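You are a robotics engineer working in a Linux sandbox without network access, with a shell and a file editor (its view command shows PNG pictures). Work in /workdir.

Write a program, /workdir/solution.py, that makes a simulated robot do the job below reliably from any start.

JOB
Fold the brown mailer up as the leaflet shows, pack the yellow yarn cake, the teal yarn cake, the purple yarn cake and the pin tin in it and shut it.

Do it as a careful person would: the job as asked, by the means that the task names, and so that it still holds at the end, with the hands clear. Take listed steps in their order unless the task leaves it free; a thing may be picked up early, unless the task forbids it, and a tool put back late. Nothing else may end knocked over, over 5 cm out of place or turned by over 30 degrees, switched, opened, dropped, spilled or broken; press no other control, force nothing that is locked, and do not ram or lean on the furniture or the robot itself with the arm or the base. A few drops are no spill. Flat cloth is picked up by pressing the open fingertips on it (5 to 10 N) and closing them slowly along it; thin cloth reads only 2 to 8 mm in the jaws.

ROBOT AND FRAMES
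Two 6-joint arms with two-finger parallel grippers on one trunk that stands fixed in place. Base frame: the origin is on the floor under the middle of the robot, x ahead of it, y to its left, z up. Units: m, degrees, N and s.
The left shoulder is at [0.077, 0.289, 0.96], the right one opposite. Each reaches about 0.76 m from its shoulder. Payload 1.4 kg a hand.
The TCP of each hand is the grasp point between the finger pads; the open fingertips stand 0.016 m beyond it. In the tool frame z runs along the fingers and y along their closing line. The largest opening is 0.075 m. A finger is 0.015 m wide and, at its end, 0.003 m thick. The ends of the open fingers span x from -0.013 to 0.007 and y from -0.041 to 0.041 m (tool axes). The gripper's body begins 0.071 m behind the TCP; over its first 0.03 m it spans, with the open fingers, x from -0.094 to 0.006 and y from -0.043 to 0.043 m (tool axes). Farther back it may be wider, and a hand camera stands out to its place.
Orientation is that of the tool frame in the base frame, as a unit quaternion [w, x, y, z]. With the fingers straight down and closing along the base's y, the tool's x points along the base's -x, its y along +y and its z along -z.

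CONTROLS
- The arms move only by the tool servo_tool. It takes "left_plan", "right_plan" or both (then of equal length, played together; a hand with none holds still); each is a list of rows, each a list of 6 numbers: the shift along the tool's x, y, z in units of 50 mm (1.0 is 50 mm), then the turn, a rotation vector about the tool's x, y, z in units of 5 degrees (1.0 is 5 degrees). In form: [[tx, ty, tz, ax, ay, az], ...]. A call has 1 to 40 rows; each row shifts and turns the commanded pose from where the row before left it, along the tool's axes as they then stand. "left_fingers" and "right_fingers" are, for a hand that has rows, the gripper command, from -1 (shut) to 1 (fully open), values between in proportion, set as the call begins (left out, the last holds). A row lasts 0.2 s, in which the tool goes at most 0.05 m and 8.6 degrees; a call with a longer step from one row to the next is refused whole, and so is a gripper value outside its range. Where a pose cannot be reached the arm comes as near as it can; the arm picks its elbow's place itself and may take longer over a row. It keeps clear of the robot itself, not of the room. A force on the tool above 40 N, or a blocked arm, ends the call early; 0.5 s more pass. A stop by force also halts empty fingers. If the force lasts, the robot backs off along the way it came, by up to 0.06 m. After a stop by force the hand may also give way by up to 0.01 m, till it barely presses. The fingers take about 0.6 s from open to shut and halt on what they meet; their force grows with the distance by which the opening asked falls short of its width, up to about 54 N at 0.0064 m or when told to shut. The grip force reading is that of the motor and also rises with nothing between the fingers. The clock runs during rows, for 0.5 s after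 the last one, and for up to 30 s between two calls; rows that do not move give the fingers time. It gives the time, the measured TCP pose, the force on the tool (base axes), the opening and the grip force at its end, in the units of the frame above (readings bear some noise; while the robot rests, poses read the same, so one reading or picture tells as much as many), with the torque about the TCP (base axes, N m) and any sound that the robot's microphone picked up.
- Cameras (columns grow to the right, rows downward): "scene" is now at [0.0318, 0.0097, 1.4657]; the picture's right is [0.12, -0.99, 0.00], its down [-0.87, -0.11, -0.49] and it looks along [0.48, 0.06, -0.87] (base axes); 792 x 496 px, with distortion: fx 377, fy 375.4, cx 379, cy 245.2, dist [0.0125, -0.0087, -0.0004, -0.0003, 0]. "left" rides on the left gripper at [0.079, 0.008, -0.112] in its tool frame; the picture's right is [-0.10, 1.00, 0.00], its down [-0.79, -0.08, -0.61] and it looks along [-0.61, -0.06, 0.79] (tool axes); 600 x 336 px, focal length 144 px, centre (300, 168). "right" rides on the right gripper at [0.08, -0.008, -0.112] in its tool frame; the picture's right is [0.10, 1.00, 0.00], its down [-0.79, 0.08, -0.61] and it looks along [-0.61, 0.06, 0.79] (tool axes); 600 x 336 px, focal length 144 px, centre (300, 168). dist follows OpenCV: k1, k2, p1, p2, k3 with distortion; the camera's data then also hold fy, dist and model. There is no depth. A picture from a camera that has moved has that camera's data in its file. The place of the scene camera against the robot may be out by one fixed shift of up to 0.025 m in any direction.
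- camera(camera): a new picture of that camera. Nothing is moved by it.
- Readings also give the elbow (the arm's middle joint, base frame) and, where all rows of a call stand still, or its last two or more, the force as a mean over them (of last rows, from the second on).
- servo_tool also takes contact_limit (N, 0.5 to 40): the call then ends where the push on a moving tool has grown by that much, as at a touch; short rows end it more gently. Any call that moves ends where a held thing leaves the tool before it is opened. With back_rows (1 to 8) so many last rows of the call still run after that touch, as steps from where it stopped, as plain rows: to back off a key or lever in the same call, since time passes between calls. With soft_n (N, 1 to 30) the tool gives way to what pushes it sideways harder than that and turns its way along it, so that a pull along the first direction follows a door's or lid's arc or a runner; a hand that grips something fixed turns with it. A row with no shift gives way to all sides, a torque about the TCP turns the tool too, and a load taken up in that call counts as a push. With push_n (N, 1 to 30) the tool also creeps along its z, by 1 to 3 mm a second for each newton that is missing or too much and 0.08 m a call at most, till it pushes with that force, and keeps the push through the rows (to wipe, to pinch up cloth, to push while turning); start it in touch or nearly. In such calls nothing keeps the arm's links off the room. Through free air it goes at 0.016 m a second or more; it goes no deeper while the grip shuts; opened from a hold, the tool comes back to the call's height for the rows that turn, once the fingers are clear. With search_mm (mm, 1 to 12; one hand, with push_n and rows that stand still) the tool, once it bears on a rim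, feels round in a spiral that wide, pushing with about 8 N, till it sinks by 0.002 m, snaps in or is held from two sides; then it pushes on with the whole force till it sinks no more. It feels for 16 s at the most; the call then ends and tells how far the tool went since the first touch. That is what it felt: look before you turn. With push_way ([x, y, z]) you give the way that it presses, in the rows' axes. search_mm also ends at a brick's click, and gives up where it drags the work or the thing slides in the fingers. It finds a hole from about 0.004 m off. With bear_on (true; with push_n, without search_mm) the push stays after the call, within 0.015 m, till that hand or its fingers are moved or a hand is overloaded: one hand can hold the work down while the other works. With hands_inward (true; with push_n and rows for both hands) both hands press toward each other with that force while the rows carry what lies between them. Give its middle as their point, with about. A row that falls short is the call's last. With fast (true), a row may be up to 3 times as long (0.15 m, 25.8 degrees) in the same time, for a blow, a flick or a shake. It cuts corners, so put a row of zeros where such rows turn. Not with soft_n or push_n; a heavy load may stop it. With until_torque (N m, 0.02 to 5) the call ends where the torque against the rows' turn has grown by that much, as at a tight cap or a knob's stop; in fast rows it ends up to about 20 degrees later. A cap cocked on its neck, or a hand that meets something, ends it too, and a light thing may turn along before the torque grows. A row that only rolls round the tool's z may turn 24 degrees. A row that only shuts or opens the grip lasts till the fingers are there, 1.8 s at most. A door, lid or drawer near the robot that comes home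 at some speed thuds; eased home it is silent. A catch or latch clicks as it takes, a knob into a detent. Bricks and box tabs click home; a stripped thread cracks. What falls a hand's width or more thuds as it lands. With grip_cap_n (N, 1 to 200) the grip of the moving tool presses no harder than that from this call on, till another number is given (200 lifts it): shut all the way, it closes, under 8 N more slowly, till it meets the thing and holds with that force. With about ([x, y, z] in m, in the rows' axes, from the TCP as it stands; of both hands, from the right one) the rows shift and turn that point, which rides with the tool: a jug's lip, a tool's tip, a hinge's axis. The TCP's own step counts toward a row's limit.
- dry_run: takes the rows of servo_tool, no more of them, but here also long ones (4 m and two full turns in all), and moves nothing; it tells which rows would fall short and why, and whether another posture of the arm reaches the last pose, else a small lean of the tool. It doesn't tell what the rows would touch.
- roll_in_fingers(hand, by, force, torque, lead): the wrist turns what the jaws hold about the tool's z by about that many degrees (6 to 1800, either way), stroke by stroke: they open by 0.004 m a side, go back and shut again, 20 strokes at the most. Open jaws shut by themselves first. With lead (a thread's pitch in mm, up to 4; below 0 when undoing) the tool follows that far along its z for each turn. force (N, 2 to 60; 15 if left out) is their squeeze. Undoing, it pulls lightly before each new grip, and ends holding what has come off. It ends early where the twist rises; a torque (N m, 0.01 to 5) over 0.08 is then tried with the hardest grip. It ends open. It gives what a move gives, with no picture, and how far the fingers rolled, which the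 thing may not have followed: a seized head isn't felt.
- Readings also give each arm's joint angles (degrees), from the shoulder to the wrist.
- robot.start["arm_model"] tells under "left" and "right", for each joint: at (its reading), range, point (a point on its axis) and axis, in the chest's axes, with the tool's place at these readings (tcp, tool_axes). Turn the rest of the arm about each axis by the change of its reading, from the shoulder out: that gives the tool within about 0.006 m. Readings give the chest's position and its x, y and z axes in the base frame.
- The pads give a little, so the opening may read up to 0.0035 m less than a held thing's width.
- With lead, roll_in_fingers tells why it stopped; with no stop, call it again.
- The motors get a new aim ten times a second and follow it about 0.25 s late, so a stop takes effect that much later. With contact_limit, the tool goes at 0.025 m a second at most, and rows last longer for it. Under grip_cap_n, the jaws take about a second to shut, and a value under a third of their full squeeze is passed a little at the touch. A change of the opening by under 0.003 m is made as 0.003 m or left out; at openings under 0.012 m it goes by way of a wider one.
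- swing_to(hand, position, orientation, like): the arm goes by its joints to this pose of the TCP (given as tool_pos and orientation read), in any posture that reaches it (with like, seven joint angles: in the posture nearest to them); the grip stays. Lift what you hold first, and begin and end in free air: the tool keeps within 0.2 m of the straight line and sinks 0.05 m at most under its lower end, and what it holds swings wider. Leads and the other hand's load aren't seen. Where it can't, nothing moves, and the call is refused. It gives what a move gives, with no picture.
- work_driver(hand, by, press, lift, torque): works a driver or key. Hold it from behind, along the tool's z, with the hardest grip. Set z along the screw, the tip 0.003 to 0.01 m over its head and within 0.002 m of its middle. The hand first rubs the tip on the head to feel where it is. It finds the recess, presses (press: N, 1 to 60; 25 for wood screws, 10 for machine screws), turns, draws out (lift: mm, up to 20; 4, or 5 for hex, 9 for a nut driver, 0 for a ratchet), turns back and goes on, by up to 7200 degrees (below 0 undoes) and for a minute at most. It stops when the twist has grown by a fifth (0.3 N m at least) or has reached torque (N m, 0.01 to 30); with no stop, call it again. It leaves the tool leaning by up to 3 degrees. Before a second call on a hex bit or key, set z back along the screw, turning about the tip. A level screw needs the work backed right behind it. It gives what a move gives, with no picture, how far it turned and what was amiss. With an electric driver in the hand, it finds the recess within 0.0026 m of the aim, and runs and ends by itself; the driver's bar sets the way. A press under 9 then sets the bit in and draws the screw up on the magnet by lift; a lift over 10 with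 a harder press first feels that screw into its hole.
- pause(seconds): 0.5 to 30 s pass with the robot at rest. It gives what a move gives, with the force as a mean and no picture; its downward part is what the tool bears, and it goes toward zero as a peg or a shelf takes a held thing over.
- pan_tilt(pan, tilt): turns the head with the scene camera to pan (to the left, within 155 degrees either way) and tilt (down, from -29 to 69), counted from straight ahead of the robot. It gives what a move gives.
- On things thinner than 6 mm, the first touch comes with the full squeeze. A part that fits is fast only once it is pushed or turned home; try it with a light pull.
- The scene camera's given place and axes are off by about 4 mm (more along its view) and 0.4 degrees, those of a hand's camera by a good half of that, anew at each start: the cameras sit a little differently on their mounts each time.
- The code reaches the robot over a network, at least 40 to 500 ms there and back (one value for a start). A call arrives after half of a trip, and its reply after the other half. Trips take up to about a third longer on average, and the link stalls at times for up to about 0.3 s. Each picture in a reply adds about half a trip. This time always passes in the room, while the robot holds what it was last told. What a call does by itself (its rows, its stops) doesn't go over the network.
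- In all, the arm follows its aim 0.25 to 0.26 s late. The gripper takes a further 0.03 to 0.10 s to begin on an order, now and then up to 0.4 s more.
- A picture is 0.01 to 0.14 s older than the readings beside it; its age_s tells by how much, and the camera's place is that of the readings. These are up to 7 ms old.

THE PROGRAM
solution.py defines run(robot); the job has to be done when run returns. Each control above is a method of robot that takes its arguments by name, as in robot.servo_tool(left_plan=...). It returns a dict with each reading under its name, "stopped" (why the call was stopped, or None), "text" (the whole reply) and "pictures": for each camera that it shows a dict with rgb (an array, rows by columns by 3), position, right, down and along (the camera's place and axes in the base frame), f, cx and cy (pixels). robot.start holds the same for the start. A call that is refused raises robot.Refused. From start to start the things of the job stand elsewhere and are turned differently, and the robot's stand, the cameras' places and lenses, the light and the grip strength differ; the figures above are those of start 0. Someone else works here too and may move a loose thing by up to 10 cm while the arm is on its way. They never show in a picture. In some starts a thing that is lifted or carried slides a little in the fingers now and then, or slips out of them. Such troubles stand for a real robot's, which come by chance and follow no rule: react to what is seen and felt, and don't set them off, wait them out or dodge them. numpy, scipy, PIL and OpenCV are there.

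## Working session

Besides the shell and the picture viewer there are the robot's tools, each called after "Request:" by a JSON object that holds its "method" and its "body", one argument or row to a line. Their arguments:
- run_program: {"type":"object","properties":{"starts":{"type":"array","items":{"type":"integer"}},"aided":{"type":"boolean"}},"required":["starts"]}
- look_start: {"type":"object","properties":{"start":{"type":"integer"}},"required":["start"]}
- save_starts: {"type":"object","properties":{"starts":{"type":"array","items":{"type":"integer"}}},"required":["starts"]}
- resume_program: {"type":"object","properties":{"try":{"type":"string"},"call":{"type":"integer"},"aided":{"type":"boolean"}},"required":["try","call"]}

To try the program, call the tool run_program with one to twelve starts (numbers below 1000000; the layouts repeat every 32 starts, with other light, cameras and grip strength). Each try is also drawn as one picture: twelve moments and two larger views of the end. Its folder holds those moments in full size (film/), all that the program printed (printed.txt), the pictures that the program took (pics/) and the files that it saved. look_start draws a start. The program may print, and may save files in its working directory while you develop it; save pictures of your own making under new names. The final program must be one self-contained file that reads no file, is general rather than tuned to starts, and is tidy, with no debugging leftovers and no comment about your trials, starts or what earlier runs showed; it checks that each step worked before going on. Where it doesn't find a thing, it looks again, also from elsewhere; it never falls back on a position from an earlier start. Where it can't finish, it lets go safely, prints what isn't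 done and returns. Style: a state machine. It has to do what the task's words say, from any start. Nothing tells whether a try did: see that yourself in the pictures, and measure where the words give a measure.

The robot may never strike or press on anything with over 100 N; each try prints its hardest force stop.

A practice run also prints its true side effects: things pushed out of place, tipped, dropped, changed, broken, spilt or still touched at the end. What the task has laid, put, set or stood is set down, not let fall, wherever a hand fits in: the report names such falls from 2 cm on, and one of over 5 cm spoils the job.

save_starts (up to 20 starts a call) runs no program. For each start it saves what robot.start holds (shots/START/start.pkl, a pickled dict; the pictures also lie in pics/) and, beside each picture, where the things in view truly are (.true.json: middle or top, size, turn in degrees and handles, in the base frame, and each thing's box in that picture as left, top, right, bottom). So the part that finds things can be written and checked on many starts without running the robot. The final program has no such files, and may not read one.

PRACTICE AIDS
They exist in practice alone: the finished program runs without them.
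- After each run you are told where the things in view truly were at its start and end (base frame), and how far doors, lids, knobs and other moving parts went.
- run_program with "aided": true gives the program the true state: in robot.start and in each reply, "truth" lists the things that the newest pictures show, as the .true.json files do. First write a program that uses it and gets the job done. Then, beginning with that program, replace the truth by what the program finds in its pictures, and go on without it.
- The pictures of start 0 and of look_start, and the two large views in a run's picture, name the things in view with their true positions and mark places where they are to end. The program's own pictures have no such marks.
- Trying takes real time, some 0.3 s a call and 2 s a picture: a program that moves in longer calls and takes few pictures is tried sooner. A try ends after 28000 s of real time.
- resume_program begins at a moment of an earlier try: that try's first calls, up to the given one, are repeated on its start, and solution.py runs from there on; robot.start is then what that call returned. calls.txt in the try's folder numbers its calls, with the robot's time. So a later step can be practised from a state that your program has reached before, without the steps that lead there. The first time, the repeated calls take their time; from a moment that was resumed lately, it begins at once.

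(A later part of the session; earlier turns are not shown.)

Request:
{"method": "run_program", "body": {
  "starts": [100,111,96,109],
  "aided": true
}}

```text
start 100: the program ran to its end; ended at 761 s after 367 calls; force stops 0; side effects: none; picture: runs/112_start100/film.png
truly, at the start (base frame, m): brown mailer middle [0.39, -0.033, 0.721], turned -108.0 degrees; yellow yarn cake middle [0.432, -0.349, 0.734], turned 40.0 degrees; brown mailer inside top [0.394, -0.034, 0.723], turned -108.0 degrees; teal yarn cake middle [0.359, -0.402, 0.734], turned 159.0 degrees; purple yarn cake middle [0.341, 0.209, 0.734], turned 115.0 degrees; pin tin middle [0.526, 0.126, 0.73], turned -38.0 degrees; brown mailer front wall middle [0.314, -0.007, 0.721], turned to 0.0 degrees (shut 90.0, open 0.0); brown mailer right front ear middle [0.277, -0.12, 0.721], turned to -0.0 degrees (shut 90.0, open 0.0); brown mailer right inner wall middle [0.331, -0.208, 0.721], turned to 0.0 degrees (shut 90.0, open 0.0); brown mailer right wall top middle [0.341, -0.18, 0.721], turned to 0.0 degrees (shut 90.0, open 0.0); brown mailer left front ear middle [0.352, 0.104, 0.721], turned to -0.0 degrees (shut 90.0, open 0.0); brown mailer right outer wall middle [0.35, -0.151, 0.721], turned to -0.0 degrees (shut 90.0, open 0.0); brown mailer right back ear middle [0.427, -0.17, 0.721], turned to 0.0 degrees (shut 90.0, open 0.0); brown mailer left outer wall middle [0.429, 0.086, 0.721], turned to -0.0 degrees (shut 90.0, open 0.0); brown mailer left wall top middle [0.439, 0.114, 0.721], turned to 0.0 degrees (shut 90.0, open 0.0); brown mailer left inner wall middle [0.448, 0.142, 0.721], turned to 0.0 degrees (shut 90.0, open 0.0)
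truly, at the end (base frame, m): brown mailer middle [0.381, -0.064, 0.722], turned -90.0 degrees; yellow yarn cake middle [0.434, -0.392, 0.734], turned 40.0 degrees; brown mailer inside top [0.385, -0.064, 0.723], turned -90.0 degrees; teal yarn cake middle [0.359, -0.402, 0.734], turned 159.0 degrees; purple yarn cake middle [0.391, 0.351, 0.734], turned 115.0 degrees; pin tin middle [0.55, 0.229, 0.73], turned -38.0 degrees; brown mailer right inner wall middle [0.381, -0.247, 0.73], turned to 16.9 degrees (shut 90.0, open 0.0); brown mailer right front ear middle [0.31, -0.183, 0.74], turned to 0.0 degrees (shut 90.0, open 0.0); brown mailer right wall top middle [0.381, -0.219, 0.722], turned to 0.8 degrees (shut 90.0, open 0.0); brown mailer right lid wing middle [0.466, -0.169, 0.824], turned to 18.4 degrees (shut 90.0, open 0.0); brown mailer right outer wall middle [0.381, -0.189, 0.722], turned to 0.6 degrees (shut 90.0, open 0.0); brown mailer right back ear middle [0.444, -0.182, 0.745], turned to -1.1 degrees (shut 90.0, open 0.0); brown mailer left inner wall middle [0.38, 0.118, 0.731], turned to 20.6 degrees (shut 90.0, open 0.0); brown mailer front wall middle [0.309, -0.064, 0.741], turned to 48.5 degrees (shut 90.0, open 0.0); brown mailer tuck flap middle [0.497, -0.064, 0.891], turned to 0.3 degrees (shut 90.0, open 0.0); brown mailer left wall top middle [0.38, 0.091, 0.722], turned to -0.2 degrees (shut 90.0, open 0.0)
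truly, parts that move: brown mailer front wall turns from 90 (shut) to 0 (open) degrees: 0 at the start, 0 to 110.9 on the way, 48.5 at the end; brown mailer right front ear turns from 90 (shut) to 0 (open) degrees: -0 at the start, -0 to -0 on the way, 0 at the end; brown mailer right inner wall turns from 90 (shut) to 0 (open) degrees: 0 at the start, -0.2 to 39.9 on the way, 16.9 at the end; brown mailer right wall top turns from 90 (shut) to 0 (open) degrees: 0 at the start, 0 to 9.7 on the way, 0.8 at the end; brown mailer left front ear turns from 90 (shut) to 0 (open) degrees: -0 at the start, -0 to -0 on the way, 0 at the end; brown mailer right outer wall turns from 90 (shut) to 0 (open) degrees: -0 at the start, -0.1 to 0.8 on the way, 0.6 at the end; brown mailer right back ear turns from 90 (shut) to 0 (open) degrees: 0 at the start, -6 to 0.2 on the way, -1.1 at the end; brown mailer left outer wall turns from 90 (shut) to 0 (open) degrees: -0 at the start, -0.1 to 0.4 on the way, 0 at the end
Could not lift the front edge: the front stands at -1 degrees only
Could not lift the front edge: the front stands at 2 degrees only
Could not lift the lid's edge: the right hand did not get hold of the card
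Could not lift the lid's edge: the right hand did not get hold of the card
Could not raise the front wall: the right hand did not get hold of the card
Could not raise the front wall: the right hand did not get hold of the card
Could not raise the front wall: the right hand did not get hold of the card
Could not raise the front wall: the right hand did not get hold of the card
Not done: raise the front wall; crease the front wall; fold the right ears in; fold the left ears in; raise the left wall; raise the right wall; roll the right wall over; roll the left wall over; pack the first thing; pack the second thing; pack the third thing; pack the fourth thing; fold the left wing; fold the right wing; fold the tuck flap; tuck the lid in; press the lid shut
END call 367

start 111: the program ran to its end; ended at 1805 s after 747 calls; force stops 0; side effects: none; picture: runs/112_start111/film.png
truly, at the start (base frame, m): brown mailer middle [0.414, -0.038, 0.721], turned -77.0 degrees; yellow yarn cake middle [0.305, -0.268, 0.734], turned 55.0 degrees; brown mailer inside top [0.418, -0.037, 0.723], turned -77.0 degrees; teal yarn cake middle [0.646, -0.208, 0.734], turned 55.0 degrees; purple yarn cake middle [0.406, 0.213, 0.734], turned -110.0 degrees; pin tin middle [0.367, 0.306, 0.73], turned 99.0 degrees; brown mailer right front ear middle [0.364, -0.172, 0.721], turned to -0.0 degrees (shut 90.0, open 0.0); brown mailer right wall top middle [0.45, -0.189, 0.721], turned to 0.0 degrees (shut 90.0, open 0.0); brown mailer right inner wall middle [0.456, -0.217, 0.721], turned to 0.0 degrees (shut 90.0, open 0.0); brown mailer right outer wall middle [0.443, -0.16, 0.721], turned to -0.0 degrees (shut 90.0, open 0.0); brown mailer right back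 ear middle [0.518, -0.135, 0.721], turned to 0.0 degrees (shut 90.0, open 0.0); brown mailer front wall middle [0.336, -0.057, 0.721], turned to 0.0 degrees (shut 90.0, open 0.0); brown mailer left inner wall middle [0.372, 0.141, 0.721], turned to 0.0 degrees (shut 90.0, open 0.0); brown mailer left wall top middle [0.379, 0.113, 0.721], turned to 0.0 degrees (shut 90.0, open 0.0); brown mailer left front ear middle [0.31, 0.059, 0.721], turned to -0.0 degrees (shut 90.0, open 0.0); brown mailer back wall middle [0.493, -0.02, 0.721], turned to -0.0 degrees (shut 90.0, open 0.0)
truly, at the end (base frame, m): brown mailer middle [0.447, -0.025, 0.721], turned -81.0 degrees; yellow yarn cake middle [0.465, -0.044, 0.737], turned 121.0 degrees; brown mailer inside top [0.451, -0.024, 0.723], turned -81.0 degrees; teal yarn cake middle [0.449, -0.087, 0.737], turned 108.0 degrees; purple yarn cake middle [0.439, -0.005, 0.737], turned -116.0 degrees; pin tin middle [0.455, 0.042, 0.733], turned 125.0 degrees; brown mailer right lid wing middle [0.473, -0.11, 0.813], turned to 84.9 degrees (shut 90.0, open 0.0); brown mailer right wall top middle [0.462, -0.119, 0.775], turned to 87.7 degrees (shut 90.0, open 0.0); brown mailer right outer wall middle [0.463, -0.122, 0.748], turned to 89.5 degrees (shut 90.0, open 0.0); brown mailer right inner wall middle [0.462, -0.115, 0.749], turned to 91.6 degrees (shut 90.0, open 0.0); brown mailer left lid wing middle [0.444, 0.066, 0.813], turned to 83.0 degrees (shut 90.0, open 0.0); leaflet middle [0.653, 0.369, 0.853], turned -75.0 degrees; brown mailer left wall top middle [0.431, 0.069, 0.774], turned to 93.5 degrees (shut 90.0, open 0.0); brown mailer tuck flap middle [0.431, -0.027, 0.859], turned to 83.0 degrees (shut 90.0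, open 0.0); brown mailer left outer wall middle [0.431, 0.073, 0.748], turned to 89.5 degrees (shut 90.0, open 0.0); brown mailer left inner wall middle [0.432, 0.066, 0.748], turned to 85.7 degrees (shut 90.0, open 0.0)
truly, parts that move: brown mailer right front ear turns from 90 (shut) to 0 (open) degrees: -0 at the start, -20.4 to 158.9 on the way, 89.5 at the end; brown mailer right wall top turns from 90 (shut) to 0 (open) degrees: 0 at the start, -0.2 to 94 on the way, 87.7 at the end; brown mailer right inner wall turns from 90 (shut) to 0 (open) degrees: 0 at the start, -0.1 to 122.9 on the way, 91.6 at the end; brown mailer right outer wall turns from 90 (shut) to 0 (open) degrees: -0 at the start, -0.1 to 90.6 on the way, 89.5 at the end; brown mailer right back ear turns from 90 (shut) to 0 (open) degrees: 0 at the start, -7.9 to 141.4 on the way, 89.5 at the end; brown mailer front wall turns from 90 (shut) to 0 (open) degrees: 0 at the start, 0 to 143.6 on the way, 90.1 at the end; brown mailer left inner wall turns from 90 (shut) to 0 (open) degrees: 0 at the start, 0 to 125.6 on the way, 85.7 at the end; brown mailer left wall top turns from 90 (shut) to 0 (open) degrees: 0 at the start, -0.2 to 95 on the way, 93.5 at the end
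Could not lift the front edge: the front stands at 0 degrees only
Could not lift the front edge: the front stands at 2 degrees only
Could not fold the left wing: the left wing stands at 19 degrees only
Could not fold the left wing: the left wing stands at 20 degrees only
Could not tuck the lid in: the tuck flap did not go in behind the front wall
Could not tuck the lid in: the left hand did not get hold of the card
Could not tuck the lid in: the right hand did not get hold of the card
Could not tuck the lid in: the right hand did not get hold of the card
Not done: tuck the lid in; press the lid shut
END call 747

start 96: the program ran to its end; ended at 1528 s after 664 calls; force stops 0; side effects: none; picture: runs/112_start96/film.png
truly, at the start (base frame, m): brown mailer middle [0.44, -0.056, 0.721], turned -93.0 degrees; yellow yarn cake middle [0.592, -0.327, 0.734], turned -111.0 degrees; brown mailer inside top [0.444, -0.056, 0.723], turned -93.0 degrees; teal yarn cake middle [0.4, -0.329, 0.734], turned 134.0 degrees; purple yarn cake middle [0.432, 0.37, 0.734], turned -30.0 degrees; pin tin middle [0.512, 0.217, 0.73], turned 164.0 degrees; brown mailer right inner wall middle [0.429, -0.239, 0.721], turned to 0.0 degrees (shut 90.0, open 0.0); brown mailer left front ear middle [0.368, 0.067, 0.721], turned to -0.0 degrees (shut 90.0, open 0.0); brown mailer right wall top middle [0.431, -0.21, 0.721], turned to 0.0 degrees (shut 90.0, open 0.0); brown mailer right front ear middle [0.354, -0.169, 0.721], turned to -0.0 degrees (shut 90.0, open 0.0); brown mailer right outer wall middle [0.433, -0.18, 0.721], turned to -0.0 degrees (shut 90.0, open 0.0); brown mailer left outer wall middle [0.447, 0.069, 0.721], turned to -0.0 degrees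 (shut 90.0, open 0.0); brown mailer left wall top middle [0.449, 0.099, 0.721], turned to 0.0 degrees (shut 90.0, open 0.0); brown mailer left inner wall middle [0.451, 0.128, 0.721], turned to 0.0 degrees (shut 90.0, open 0.0); brown mailer right back ear middle [0.512, -0.179, 0.721], turned to 0.0 degrees (shut 90.0, open 0.0); brown mailer front wall middle [0.36, -0.051, 0.721], turned to 0.0 degrees (shut 90.0, open 0.0)
truly, at the end (base frame, m): brown mailer middle [0.415, -0.023, 0.721], turned -90.0 degrees; yellow yarn cake middle [0.412, -0.082, 0.737], turned -66.0 degrees; brown mailer inside top [0.419, -0.023, 0.723], turned -90.0 degrees; teal yarn cake middle [0.434, -0.04, 0.737], turned -149.0 degrees; purple yarn cake middle [0.433, 0.035, 0.737], turned -76.0 degrees; pin tin middle [0.414, -0.003, 0.733], turned 121.0 degrees; brown mailer right lid wing middle [0.449, -0.112, 0.828], turned to 84.4 degrees (shut 90.0, open 0.0); brown mailer right wall top middle [0.416, -0.118, 0.775], turned to 81.4 degrees (shut 90.0, open 0.0); brown mailer right front ear middle [0.385, -0.118, 0.747], turned to 89.5 degrees (shut 90.0, open 0.0); brown mailer right outer wall middle [0.416, -0.122, 0.748], turned to 89.5 degrees (shut 90.0, open 0.0); brown mailer right inner wall middle [0.416, -0.115, 0.75], turned to 97.7 degrees (shut 90.0, open 0.0); brown mailer left lid wing middle [0.448, 0.067, 0.828], turned to 81.2 degrees (shut 90.0, open 0.0); brown mailer left wall top middle [0.415, 0.072, 0.774], turned to 92.1 degrees (shut 90.0, open 0.0); brown mailer left outer wall middle [0.415, 0.075, 0.748], turned to 89.5 degrees (shut 90.0, open 0.0); brown mailer left inner wall middle [0.415, 0.068, 0.748], turned to 87.2 degrees (shut 90.0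, open 0.0); brown mailer tuck flap middle [0.45, -0.023, 0.895], turned to 44.5 degrees (shut 90.0, open 0.0)
truly, parts that move: brown mailer right inner wall turns from 90 (shut) to 0 (open) degrees: 0 at the start, -0.1 to 131.2 on the way, 97.7 at the end; brown mailer left front ear turns from 90 (shut) to 0 (open) degrees: -0 at the start, -23.8 to 159.1 on the way, 89.5 at the end; brown mailer right wall top turns from 90 (shut) to 0 (open) degrees: 0 at the start, -0.3 to 90.6 on the way, 81.4 at the end; brown mailer right front ear turns from 90 (shut) to 0 (open) degrees: -0 at the start, -23.8 to 158.5 on the way, 89.5 at the end; brown mailer right outer wall turns from 90 (shut) to 0 (open) degrees: -0 at the start, -0 to 90.6 on the way, 89.5 at the end; brown mailer left outer wall turns from 90 (shut) to 0 (open) degrees: -0 at the start, -0.1 to 90.5 on the way, 89.5 at the end; brown mailer left wall top turns from 90 (shut) to 0 (open) degrees: 0 at the start, -0.1 to 94 on the way, 92.1 at the end; brown mailer left inner wall turns from 90 (shut) to 0 (open) degrees: 0 at the start, 0 to 112.2 on the way, 87.2 at the end
Could not lift the front edge: the right hand cannot reach [344. -58. 809.]
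Could not lift the front edge: the right hand cannot reach [342. -58. 809.]
Could not fold the tuck flap: the tuck flap stands at 44 degrees only
Could not fold the tuck flap: the tuck flap stands at 44 degrees only
Could not fold the tuck flap: the tuck flap stands at 40 degrees only
Could not fold the tuck flap: the tuck flap stands at 44 degrees only
Not done: fold the tuck flap; tuck the lid in; press the lid shut
END call 664

start 109: the program ran to its end; ended at 1537 s after 702 calls; force stops 1, the hardest at 40 N; side effects: none; picture: runs/112_start109/film.png
truly, at the start (base frame, m): brown mailer middle [0.434, -0.09, 0.721], turned -180.0 degrees; yellow yarn cake middle [0.284, -0.463, 0.734], turned -94.0 degrees; brown mailer inside top [0.434, -0.094, 0.723], turned -180.0 degrees; teal yarn cake middle [0.247, -0.369, 0.734], turned 111.0 degrees; purple yarn cake middle [0.412, 0.134, 0.734], turned 98.0 degrees; pin tin middle [0.346, 0.186, 0.73], turned 96.0 degrees; brown mailer right front ear middle [0.315, -0.011, 0.721], turned to -0.0 degrees (shut 90.0, open 0.0); brown mailer right wall top middle [0.279, -0.091, 0.721], turned to 0.0 degrees (shut 90.0, open 0.0); brown mailer right inner wall middle [0.249, -0.091, 0.721], turned to 0.0 degrees (shut 90.0, open 0.0); brown mailer right outer wall middle [0.309, -0.091, 0.721], turned to -0.0 degrees (shut 90.0, open 0.0); brown mailer front wall middle [0.433, -0.01, 0.721], turned to 0.0 degrees (shut 90.0, open 0.0); brown mailer right back ear middle [0.315, -0.17, 0.721], turned to 0.0 degrees (shut 90.0, open 0.0); brown mailer right lid wing middle [0.328, -0.251, 0.721], turned to 0.0 degrees (shut 90.0, open 0.0); brown mailer lid middle [0.434, -0.25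, 0.721], turned to -0.0 degrees (shut 90.0, open 0.0); brown mailer tuck flap middle [0.434, -0.325, 0.721], turned to -0.0 degrees (shut 90.0, open 0.0); brown mailer back wall middle [0.434, -0.171, 0.721], turned to -0.0 degrees (shut 90.0, open 0.0)
truly, at the end (base frame, m): brown mailer middle [0.405, -0.025, 0.721], turned -90.0 degrees; yellow yarn cake middle [0.403, -0.083, 0.737], turned -66.0 degrees; teal yarn cake middle [0.422, -0.046, 0.737], turned 125.0 degrees; purple yarn cake middle [0.399, -0.006, 0.737], turned 9.0 degrees; brown mailer right wall top middle [0.404, -0.12, 0.775], turned to 88.1 degrees (shut 90.0, open 0.0); brown mailer right outer wall middle [0.404, -0.124, 0.748], turned to 89.5 degrees (shut 90.0, open 0.0); brown mailer right inner wall middle [0.404, -0.117, 0.749], turned to 91.1 degrees (shut 90.0, open 0.0); brown mailer left wall top middle [0.406, 0.07, 0.774], turned to 93.7 degrees (shut 90.0, open 0.0); leaflet middle [0.625, 0.258, 0.853], turned -89.0 degrees; brown mailer left outer wall middle [0.406, 0.073, 0.748], turned to 89.5 degrees (shut 90.0, open 0.0); brown mailer left inner wall middle [0.406, 0.066, 0.748], turned to 85.5 degrees (shut 90.0, open 0.0); brown mailer left lid wing middle [0.406, 0.062, 0.753], turned to 88.8 degrees (shut 90.0, open 0.0); brown mailer front wall middle [0.351, -0.025, 0.748], turned to 89.3 degrees (shut 90.0, open 0.0); brown mailer tuck flap middle [0.354, -0.025, 0.747], turned to 88.1 degrees (shut 90.0, open 0.0); brown mailer lid middle [0.406, -0.025, 0.772], turned to 91.4 degrees (shut 90.0, open 0.0)
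truly, parts that move: brown mailer right front ear turns from 90 (shut) to 0 (open) degrees: -0 at the start, -18.5 to 156.8 on the way, 89.5 at the end; brown mailer right wall top turns from 90 (shut) to 0 (open) degrees: 0 at the start, 0 to 94 on the way, 88.1 at the end; brown mailer right inner wall turns from 90 (shut) to 0 (open) degrees: 0 at the start, 0 to 122.6 on the way, 91.1 at the end; brown mailer right outer wall turns from 90 (shut) to 0 (open) degrees: -0 at the start, -0.1 to 90.6 on the way, 89.5 at the end; brown mailer front wall turns from 90 (shut) to 0 (open) degrees: 0 at the start, 0 to 142.9 on the way, 89.3 at the end; brown mailer right back ear turns from 90 (shut) to 0 (open) degrees: 0 at the start, -6.2 to 142.4 on the way, 89.5 at the end; brown mailer right lid wing turns from 90 (shut) to 0 (open) degrees: 0 at the start, 0 to 160.4 on the way, 88.8 at the end; brown mailer lid turns from 90 (shut) to 0 (open) degrees: -0 at the start, -1.8 to 91.4 on the way, 91.4 at the end
Could not lift the front edge: the front stands at -1 degrees only
Could not lift the front edge: the front stands at 5 degrees only
Could not lift the front edge higher: stopped in row 10 (right hand): the force on the tool passed its limit at 40 N (the readings are from after the stop); the commanded pose is now the measured one
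The mailer is folded, packed and shut.
END call 702
```

```bash
cd /workdir; for s in 100 111 96 109; do echo "== $s"; awk '/>> lift the front edge/{p=1} />> raise the back/{p=0} p' runs/112_start$s/log.txt | cut -c1-130 | grep -v "^  \[[0-9]*\] box[^:]*$"; done
```

```text
== 100
[119] t212 >> lift the front edge
   pry held False [0.0]
  [132] box[404. -30.  -2.] e[-8.1  0.8  0.9] front:6/-1
Could not lift the front edge: the front stands at -1 degrees only
  [133] box[404. -30.  -2.] e[-8.   0.6  0.9] Rfe:0/4
[133] t242 >> lift the front edge
   pry held False [0.0]
  [146] box[407. -28.  -1.] e[-8.4  0.6  0.7] front:9/2
Could not lift the front edge: the front stands at 2 degrees only
[147] t273 >> lift the front edge
   pry held True [44.4]
  [160] box[411. -28.  -1.] e[-8.4  0.6  0.6] front:22/17
  [161] slide [402.6 -27.5  -0.4] [390. -30.   0.]
[170] t322 >> lift the front edge higher
   pry held False [5.6]
  [183] box[409. -29.   1.] e[-8.   0.8  0.4] front:60/59 Rfe:0/1
  [184] tow [401.  -28.2   1.4] [390. -30.   0.]
  [198] box[415. -21.  -1.] e[-8.6  0.7  0.8] front:56/56
  [198] tow [406.4 -20.3  -0.2] [390. -30.   0.]
  [213] box[413. -25.  -1.] e[-8.6  0.1  0.6] front:54/58 Lfe:0/-3
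  [213] tow [404.4 -24.9  -0.4] [390. -30.   0.]
  [228] box[420. -20.  -1.] e[-9.3  0.   0.4] front:53/54 Lfe:0/1
  [228] tow [410.7 -20.   -0.6] [390. -30.   0.]
  [243] box[420. -39.   1.] e[-9.   1.4  0.3] front:50/51
  [243] tow [411.  -37.6   1.3] [390. -30.   0.]
Could not lift the lid's edge: the right hand did not get hold of the card
  [254] tow [404.5 -39.5   2.6] [390. -30.   0.]
Could not lift the lid's edge: the right hand did not get hold of the card
  [265] box[407. -46.   3.] e[-8.5  0.9  0.4] Lfe:0/-4
[265] t517 >> lift the lid's edge
   pry held True [30.4]
  [278] box[408. -47.   3.] e[-8.9  0.9  0.5] Rw:?/16
[279] t547 >> lift the right edge
   pry held True [52.9]
  [292] box[408. -48.   3.] e[-9.   0.8  0.3] Ri:17/18
[293] t575 >> lift the left edge
   pry held True [47.6]
  [306] box[408. -49.   3.] e[-8.6  1.2  0.4] Li:21/19 Lfe:0/-1
== 111
[116] t233 >> lift the front edge
   pry held False [0.0]
Could not lift the front edge: the front stands at 0 degrees only
  [129] box[391. -23.   2.] e[-2.5  1.6  0. ] Rfe:0/3
[129] t265 >> lift the front edge
   pry held False [0.0]
Could not lift the front edge: the front stands at 2 degrees only
[142] t297 >> lift the front edge
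   pry held True [46.9]
  [153] box[391. -22.   2.] e[-2.5  1.7 -0.1] front:?/19
[154] t328 >> lift the front edge higher
   pry held True [45.8]
  [165] box[392. -23.   2.] e[-2.8  2.2  0.2] front:?/29
[166] t358 >> lift the lid's edge
   pry held True [40.9]
  [179] box[393. -24.   2.] e[-2.9  2.5 -0.1] Rw:?/15
[180] t390 >> lift the right edge
   pry held True [46.9]
  [193] box[393. -22.   2.] e[-2.7  1.5 -0.2] Ri:20/19
[194] t421 >> lift the left edge
   pry held True [46.9]
  [207] box[394. -24.   2.] e[-3.5  1.9 -0.1] Li:21/19
== 96
[108] t193 >> lift the front edge
Could not lift the front edge: the right hand cannot reach [344. -58. 809.]
[122] t226 >> lift the front edge
Could not lift the front edge: the right hand cannot reach [342. -58. 809.]
[137] t259 >> lift the front edge
   pry held True [46.5]
  [150] box[399. -27.  -2.] e[-5.8  4.5  0.7] front:?/15
[151] t289 >> lift the front edge higher
   pry held True [43.9]
  [164] box[401. -27.  -2.] e[-5.8  4.9  0.5] front:?/27
[165] t319 >> lift the lid's edge
   pry held True [40.8]
  [178] box[402. -28.  -2.] e[-6.2  4.7  0.2] front:28/27 Rw:?/15
[179] t350 >> lift the right edge
   pry held True [47.3]
  [190] box[402. -28.  -2.] e[-6.3  5.2  0.2] Ri:21/19
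[191] t376 >> lift the left edge
   pry held True [50.4]
  [202] box[401. -25.  -2.] e[-7.   5.3  0.2] Li:20/18
== 109
[123] t231 >> lift the front edge
   pry held False [0.0]
  [134] box[396. -99.  -2.] e[-1.6  5.7  0.5] front:2/-1
Could not lift the front edge: the front stands at -1 degrees only
  [135] box[396. -99.  -2.] e[-1.6  5.7  0.5] Rfe:0/3
[135] t259 >> lift the front edge
   pry held False [0.0]
  [147] box[399. -98.  -3.] e[-1.8  5.9  0.9] front:8/5
Could not lift the front edge: the front stands at 5 degrees only
[148] t288 >> lift the front edge
   pry held True [48.8]
  [161] box[401. -97.  -3.] e[-2.2  5.9  0.7] front:23/19
[162] t318 >> lift the front edge higher
   ![171] stopped in row 10 (right hand): the force on the tool passed its limit at 40 N (the readings are from after the stop); t
Could not lift the front edge higher: stopped in row 10 (right hand): the force on the tool passed its limit at 40 N (the readings
  [177] box[403. -93.  -4.] e[-1.8  5.7  0.6] front:25/22
  [177] slide [401.2 -87.3  -3.4] [390. -95.   0.]
[187] t365 >> lift the front edge higher
   pry held True [44.5]
  [200] box[ 394. -102.   -2.] e[-1.8  6.7  0.8] front:33/31
[201] t394 >> lift the lid's edge
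   pry held True [41.0]
  [213] box[ 395. -103.   -2.] e[-1.7  6.1  0.7] Rw:16/14
[214] t422 >> lift the right edge
   pry held True [51.5]
  [227] box[ 395. -105.   -2.] e[-1.9  6.2  0.8] Ri:20/19
[228] t450 >> lift the left edge
   pry held True [48.0]
  [241] box[ 395. -103.   -2.] e[-2.6  6.2  0.6] Li:21/18
```

```bash
cd /workdir; ls; wc -l src/*.py; ls runs | tail -20
```

```text
__pycache__
dev
old
pics
runs
shots
solution.py
src
start0
  177 src/a_base.py
  249 src/b_vision.py
  149 src/b_worlds.py
  195 src/c_motion.py
   95 src/d_hands.py
  133 src/d_looks.py
  369 src/e_table.py
  320 src/f_fold.py
   32 src/g_pack.py
  125 src/h_lid.py
   73 src/i_run.py
 1917 total
099_start12
100_start12
101_start12
102_start12
103_start65
103_start66
103_start70
104_start65
105_start65
106_start65
107_start65
108_start65
109_start65
110_start66
111_start100
111_start111
112_start100
112_start109
112_start111
112_start96
```

```bash
cd /workdir; cat src/a_base.py src/c_motion.py
```

```text
"""Fold the brown mailer as its leaflet shows, pack three yarn cakes and the pin tin, shut it.

Lengths are in millimetres and angles in degrees unless a name says otherwise.  The box frame
has its origin on the table under the middle of the mailer's floor, x towards the lid, y to the left.
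"""
import itertools
import re

import cv2
import numpy as np
from scipy.spatial.transform import Rotation

HANDS = ("left", "right")
SIDE = {"left": 1, "right": -1}
OTHER = {"left": "right", "right": "left"}
RAD = np.pi / 180
UP = np.array([0.0, 0.0, 1.0])
DOWN = np.diag([-1.0, 1.0, -1.0])


class Failure(Exception):
    """A step did not work and could not be made good."""


# ---------------------------------------------------------------- geometry

def vec(*values):
    return np.array(values, float)


def unit(v):
    return np.asarray(v, float) / np.linalg.norm(v)


def turn(rotvec):
    """Rotation matrix of a rotation vector in degrees."""
    return cv2.Rodrigues(np.asarray(rotvec, float) * RAD)[0]


def rotvec(matrix):
    return Rotation.from_matrix(matrix).as_rotvec() / RAD


def rx(angle):
    return turn((angle, 0, 0))


def ry(angle):
    return turn((0, angle, 0))


def rz(angle):
    return turn((0, 0, angle))


def wrap(angle):
    return (angle + 180) % 360 - 180


def blend(a, b, share):
    """The pose that lies this share of the way from pose a to pose b."""
    return a[0] + (b[0] - a[0]) * share, a[1] @ turn(rotvec(a[1].T @ b[1]) * share)


# ---------------------------------------------------------------- arm kinematics

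JOINT_POINTS = vec((60, 300, 960), (80, 300, 960), (80, 300, 1224), (325, 300, 1284),
                   (399, 300, 1323.5), (434.3, 300, 1284), (565.3, 300, 1240))
JOINT_ZERO = vec(0, 0, 90, 0, 90, 0)
JOINT_LOW = vec(-145, -85, 30, -84, 8, -114)
JOINT_HIGH = vec(170, 115, 172, 84, 172, 114)
JOINT_AXES = {s: vec((0, 0, -s), (0, 1, 0), (0, 1, 0), (0, 1, 0), (0, 0, s), (-s, 0, 0)) for s in (1, -1)}
LINK_WAYS = np.array([unit(JOINT_POINTS[j + 1] - JOINT_POINTS[j]) for j in (1, 2, 3)])
EXACT_ARM = np.zeros(15)
TIP = vec(0, 0, 16)  # the end of the shut fingers in the tool frame


def chain(hand, joints, errors=EXACT_ARM):
    """Tool place, tool axes, joint places and joint axes.

    errors holds the joints' offsets (6), the mount's shift and turn (6) and the links' stretch (3).
    """
    points = JOINT_POINTS.copy()
    points[2:5] += np.cumsum(LINK_WAYS * errors[12:15, None], axis=0)
    points[5:] += points[4] - JOINT_POINTS[4]
    points[:, 1] *= SIDE[hand]
    axes = JOINT_AXES[SIDE[hand]]
    angles = joints + errors[:6] - JOINT_ZERO
    frame = turn(errors[9:12])
    shift = points[0] - frame @ points[0] + errors[6:9]
    places, ways = np.empty((6, 3)), np.empty((6, 3))
    for j in range(6):
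        places[j], ways[j] = frame @ points[j] + shift, frame @ axes[j]
        frame = frame @ turn(axes[j] * angles[j])
        shift = places[j] - frame @ points[j]
    return frame @ points[6] + shift, frame @ vec((0, 0, 1), (0, 1, 0), (-1, 0, 0)), places, ways


def jacobian(point, places, ways):
    """Shift (mm) and turn (degrees) of a point on the tool for a degree of each joint."""
    return np.vstack([np.cross(ways, point - places).T * RAD, ways.T])


def solve_arm(hand, pose, seed=None, errors=EXACT_ARM):
    """Joint angles for a pose of the fingertips, and by how much they miss it (the place counts most)."""
    place, axes = pose
    if seed is None:
        bearing = np.arctan2(SIDE[hand] * place[1] - 300, place[0] - 60) / RAD
        seed = vec(-bearing, 45, 90, 45, 90, 0)
    joints, weight = seed.copy(), vec(1, 1, 1, 0.7, 0.7, 0.7)
    for _ in range(40):
        at, frame, places, ways = chain(hand, joints, errors)
        at = at + frame @ TIP
        miss = np.r_[place - at, rotvec(axes @ frame.T)] * weight
        slope = jacobian(at, places, ways) * weight[:, None]
        pull = slope.T @ miss
        slope[:, ((joints <= JOINT_LOW) & (pull < 0)) | ((joints >= JOINT_HIGH) & (pull > 0))] = 0
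        step = np.linalg.solve(slope.T @ slope + (0.002 + 0.02 * np.linalg.norm(miss)) * np.eye(6), slope.T @ miss)
        if np.abs(step).max() < 0.003:
            break
        joints = np.clip(joints + step * min(1, 12 / np.abs(step).max()), JOINT_LOW, JOINT_HIGH)
    return joints, np.linalg.norm(miss)


# ---------------------------------------------------------------- the mailer

CARD = 3.0


def build_panels():
    """Each panel of the flat blank: its parent, its crease (point and axis) and its outline."""
    def whole(half):
        return half + [(x, -y) for x, y in half[::-1]]

    table = {
        "floor": (None, (0, 0), (0, 1), whole([(-54, 98.2), (54, 98.2)])),
        "front": ("floor", (-54, 0), (0, 1),
                  whole([(-97.5, 2), (-100, 7.5), (-106.5, 10.5), (-106.5, 95), (-54, 95)])),
        "back": ("floor", (54, 0), (0, -1), whole([(54, 95), (107, 95)])),
        "lid": ("back", (107, 0), (0, -1), whole([(107, 87.2), (211.5, 87.2)])),
        "tuck": ("lid", (211.5, 0), (0, -1), whole([(211.5, 82), (238, 82), (248, 79.3), (255.3, 72), (258, 62)])),
    }
    ear = [(57, 95), (57, 140), (61, 144), (90, 144), (102.5, 122), (105, 95)]
    tabbed = [(51.5, 158.1), (48.5, 208.5), (38, 208.5), (37, 212), (19, 212), (18, 208.5)]
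    wing = [(109, 87.2), (111, 97), (120, 109), (135, 122), (155, 131), (191, 131), (205, 87.2)]
    for hand, s in SIDE.items():
        for name, parent, crease, outline in (
                ("outer", "floor", 98.2, [(-54, 98.2), (-54, 151.3), (54, 151.3), (54, 98.2)]),
                ("rim", hand + " outer", 151.3, [(-51.5, 151.3), (-51.5, 158.1), (51.5, 158.1), (51.5, 151.3)]),
                ("inner", hand + " rim", 158.1, tabbed + [(-x, y) for x, y in tabbed[::-1]]),
                ("front ear", "front", 95, [(-x, y) for x, y in ear]),
                ("back ear", "back", 95, ear),
                ("wing", "lid", 87.2, wing)):
            table[f"{hand} {name}"] = (parent, (0, s * crease), (s, 0), [(x, s * y) for x, y in outline])
    return {name: (parent, vec(*point, CARD / 2), vec(*axis, 0), vec(*outline))
            for name, (parent, point, axis, outline) in table.items()}


PANELS = build_panels()
CREASES = [name for name in PANELS if name != "floor"]


def panel_frames(angles):
    """For each panel, the turn and shift that take it from the flat blank to its folded place."""
    frames = {"floor": (np.eye(3), np.zeros(3))}
    for name in CREASES:
        parent, point, axis, _ = PANELS[name]
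        frame, shift = frames[parent]
        fold = frame @ turn(axis * angles.get(name, 0))
        frames[name] = fold, shift + frame @ point - fold @ point
    return frames


def on_panel(angles, name, x, y, z=CARD / 2):
    """Where a point of the flat blank lies in the box frame when the creases stand at these angles."""
    frame, shift = panel_frames(angles)[name]
    return frame @ vec(x, y, z) + shift


# ---------------------------------------------------------------- moving the arms

FRICTION = vec(0.42, 0.22, 0.3, 0.72, 0.7, 0.77)       # how far each joint rests behind its command when idle
GEAR_LOSS = 0.15                                       # and how much farther for each degree of strain
WEIGHT = vec(0, 36, 26, 4.3, 4.3, 0)                   # what each joint carries (N)
SAG = vec(0, 0.014, 0.055, 0.05, 0.14, 0)              # the share of it that the motors do not make up for
MOST_STRAIN, MOST_LAG = 15.0, 100.0                    # an arm that lags much more counts as blocked
BACKLASH = vec(0.2, 0.06, 0.02, 0.07, 0.1, 0.06)       # how far each link rests behind its motor
STIFFNESS = vec(80, 80, 80, 10, 10, 10) * 1000 * RAD   # N mm for a degree


def matrix_of(quaternion):
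    return Rotation.from_quat(np.roll(quaternion, -1)).as_matrix()


def wrench(push=()):
    return np.r_[push, np.zeros(6)][:6]


def friction(hand, joints, strain):
    """For each joint, the dead band about its command and the sag under the arm's weight (degrees)."""
    _, frame, places, ways = chain(hand, joints)
    levers = jacobian(places[5] + 50 * frame[:, 2], places, ways)[2] / RAD
    levers[1] = 0.6 * levers[1] + 0.4 * jacobian((places[2] + places[3]) / 2, places, ways)[2, 1] / RAD
    carried = WEIGHT * levers / STIFFNESS
    return FRICTION + GEAR_LOSS * np.abs(carried + strain), SAG * carried


class Rig:
    """The robot, driven in true coordinates: it makes up for the arms' errors and their joints' friction."""

    def __init__(self, robot):
        self.robot = robot
        self.belief = Belief()
        self.reading = robot.start
        self.clicks = 0
        self.site = None
        self.head = None
        self.seen = None
        self.shape = {}
        self.locked = set()
        self.carried = None
        self.command = {hand: self.read_joints(hand) for hand in HANDS}
        self.exact = dict.fromkeys(HANDS, False)
        self.way = {hand: np.zeros(6) for hand in HANDS}
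        self.strain = {hand: np.zeros(6) for hand in HANDS}
        self.goal = {hand: None for hand in HANDS}
        self.push = {hand: np.zeros(6) for hand in HANDS}

    def read_tool(self, hand):
        return np.array(self.reading[hand + "_tool_pos"]) * 1000, matrix_of(self.reading[hand + "_orientation"])

    def read_joints(self, hand):
        """The joint readings, sharpened with the finer reading of the tool's place."""
        joints = np.delete(np.array(self.reading[hand + "_joint angles"], float), 2)
        at, _, places, ways = chain(hand, joints)
        slope = jacobian(at, places, ways)[:3]
        return joints + slope.T @ np.linalg.solve(slope @ slope.T + 8 * np.eye(3), self.read_tool(hand)[0] - at)

    def joints(self, hand):
        return self.read_joints(hand) - BACKLASH * self.way[hand]

    def tip(self, hand):
        """The true pose of the point midway between the fingers' ends."""
        place, axes = chain(hand, self.joints(hand), self.belief[hand])[:2]
        return place + axes @ TIP, axes

    def width(self, hand):
        return self.reading[hand + "_width"] * 1000

    def solve(self, hand, pose, seed=None):
        return solve_arm(hand, pose, seed, self.belief[hand])

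    def view(self, name):
        view = View(name, self.robot.camera(camera=name)["pictures"][name])
        if name in HANDS:
            view.read_tool, view.joints = self.read_tool(name), self.joints(name)
        return view

    def fill(self, commands):
        """The commands with further rows put in wherever a step would be too long."""
        rows = {hand: [self.command[hand]] for hand in commands}
        for targets in zip(*commands.values()):
            steps = [(chain(hand, rows[hand][-1]), chain(hand, target)) for hand, target in zip(commands, targets)]
            parts = int(np.ceil(max(max(np.linalg.norm(b[0] - a[0]) / 42, np.linalg.norm(rotvec(a[1].T @ b[1])) / 7.6, 1)
                                    for a, b in steps)))
            for hand, target in zip(commands, targets):
                rows[hand] += list(np.linspace(rows[hand][-1], target, parts + 1)[1:])
        return rows

    def send(self, commands, openings=None, **options):
        """Play rows of commanded joint angles, as many for each hand.

        A stop sets both arms' commands back to where the arms are.  Unless a thing is being carried, the
        stop that reports a thing leaving the fingers is only card giving way, and the rows go on.
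        """
        options.update({hand + "_fingers": float(np.clip(width / 37.5 - 1, -1, 1))
                        for hand, width in (openings or {}).items()})
        for _ in range(12):
            rows = self.fill(commands)
            for hand in rows:
                poses = [chain(hand, joints)[:2] for joints in rows[hand][:41]]
                options[hand + "_plan"] = [np.r_[a[1].T @ (b[0] - a[0]) / 50, rotvec(a[1].T @ b[1]) / 5].tolist()
                                           for a, b in zip(poses, poses[1:])]
            self.reading = self.robot.servo_tool(**options)
            self.clicks += self.reading["text"].count("click")
            stop, played = self.reading["stopped"], len(poses) - 1
            holding = {hand: self.command[hand] for hand in HANDS if stop and hand not in rows and self.push[hand].any()}
            self.command.update({hand: rows[hand][played] for hand in rows})
            for hand in HANDS if stop else rows if "out of reach" in self.reading["text"] else ():
                self.command[hand], self.exact[hand] = self.read_joints(hand), False
            if stop and (self.carried or "left the tool" not in stop):
                raise Failure(stop)
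            if stop:
                played = int(re.search(r"row (\d+)|$", stop)[1] or played) - 1
            commands = {hand: rows[hand][played + 1:] for hand in rows}
            count = len(next(iter(commands.values())))
            if not count:
                return
            commands.update({hand: [command] * count for hand, command in holding.items()})
        raise Failure("the arms were stopped again and again")

    def swing(self, hand, pose):
        """Go by the joints to a pose in free air, after which the arm's command is known exactly."""
        joints = solve_arm(hand, pose)[0]
        self.reading = self.robot.swing_to(hand=hand, position=((pose[0] - pose[1] @ TIP) / 1000).tolist(),
                                           orientation=np.roll(Rotation.from_matrix(pose[1]).as_quat(), 1).tolist())
        self.command[hand], self.exact[hand] = joints, True
        self.way[hand] = np.clip((joints - self.read_joints(hand)) / FRICTION, -1, 1)
        self.goal[hand], self.push[hand], self.strain[hand] = None, np.zeros(6), np.zeros(6)

    def lead(self, hand, aims):
        """Commands under which the joints, for all their friction, follow the aims and push as asked."""
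        now, way, before, rows = self.joints(hand), self.way[hand], self.strain[hand], []
        for *pose, push in aims:
            joints, miss = self.solve(hand, pose, now)
            if miss > 7:
                raise Failure(f"the {hand} hand cannot reach {np.round(pose[0])}")
            _, _, places, ways = chain(hand, joints)
            slope = jacobian(pose[0], places, ways)
            strain = slope.T @ (push / vec(RAD, RAD, RAD, 1, 1, 1)) / STIFFNESS
            strain /= max(1, np.abs(strain).max() / MOST_STRAIN, np.linalg.norm(slope[:3] @ strain) / MOST_LAG)
            way = np.clip(way + (joints - now + strain - before) / 0.2, -1, 1)
            band, sag = friction(hand, joints, strain)
            rows.append(joints + (BACKLASH + band) * way + sag + strain)
            now, before = joints, strain
        self.way[hand], self.strain[hand] = way, before
        return rows

    def move(self, paths, openings=None, step=12.0, hold=2, least=1, **options):
        """Take the fingertips through aims (as many for each hand), at most step mm to a row.

        An aim is a place, tool axes and, if the hand is to push there, a force or a wrench.
        """
        aims = {}
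        for hand, path in paths.items():
            aims[hand] = [(*(self.goal[hand] or self.tip(hand)), self.push[hand])]
            aims[hand] += [(*aim[:2], wrench(*aim[2:])) for aim in (path if isinstance(path, list) else [path])]
        rows = {hand: [] for hand in aims}
        for pairs in zip(*(zip(path, path[1:]) for path in aims.values())):
            parts = int(np.ceil(max(max(np.linalg.norm(b[0] - a[0]) / step, least,
                                        np.linalg.norm(rotvec(a[1].T @ b[1])) / min(7, step / 2.5)) for a, b in pairs)))
            for hand, (a, b) in zip(aims, pairs):
                rows[hand] += [(*blend(a, b, k), a[2] + (b[2] - a[2]) * k) for k in np.arange(1, parts + 1) / parts]
        commands = {hand: self.lead(hand, rows[hand]) for hand in aims}
        for hand in aims:
            commands[hand] += commands[hand][-1:] * hold
            self.goal[hand], self.push[hand] = rows[hand][-1][:2], rows[hand][-1][2]
        self.send(commands, openings, **options)

    def miss(self, hand):
        """From the fingertips to their goal."""
        return self.goal[hand][0] - self.tip(hand)[0]

    def settle(self, hands, tolerance=1.0, tries=4):
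        """Nudge the joints until the fingertips are on their goals."""
        for _ in range(tries):
            commands = {}
            for hand in hands:
                place, axes = self.tip(hand)
                miss = np.r_[self.goal[hand][0] - place, rotvec(self.goal[hand][1] @ axes.T)]
                if np.linalg.norm(miss[:3]) < tolerance:
                    continue
                slope = jacobian(place, *chain(hand, self.joints(hand))[2:]) * vec(1, 1, 1, .3, .3, .3)[:, None]
                miss[3:] *= 0.3
                step = np.linalg.solve(slope.T @ slope + 0.02 * np.eye(6), slope.T @ miss)
                way = np.clip(self.way[hand] + step / 0.1, -1, 1)
                band = friction(hand, self.joints(hand), self.strain[hand])[0]
                command = self.command[hand] + step + (band + BACKLASH) * (way - self.way[hand]) * 0.9
                commands[hand], self.way[hand] = [command] * 2, way
            if not commands:
                return
            self.send(commands)
```

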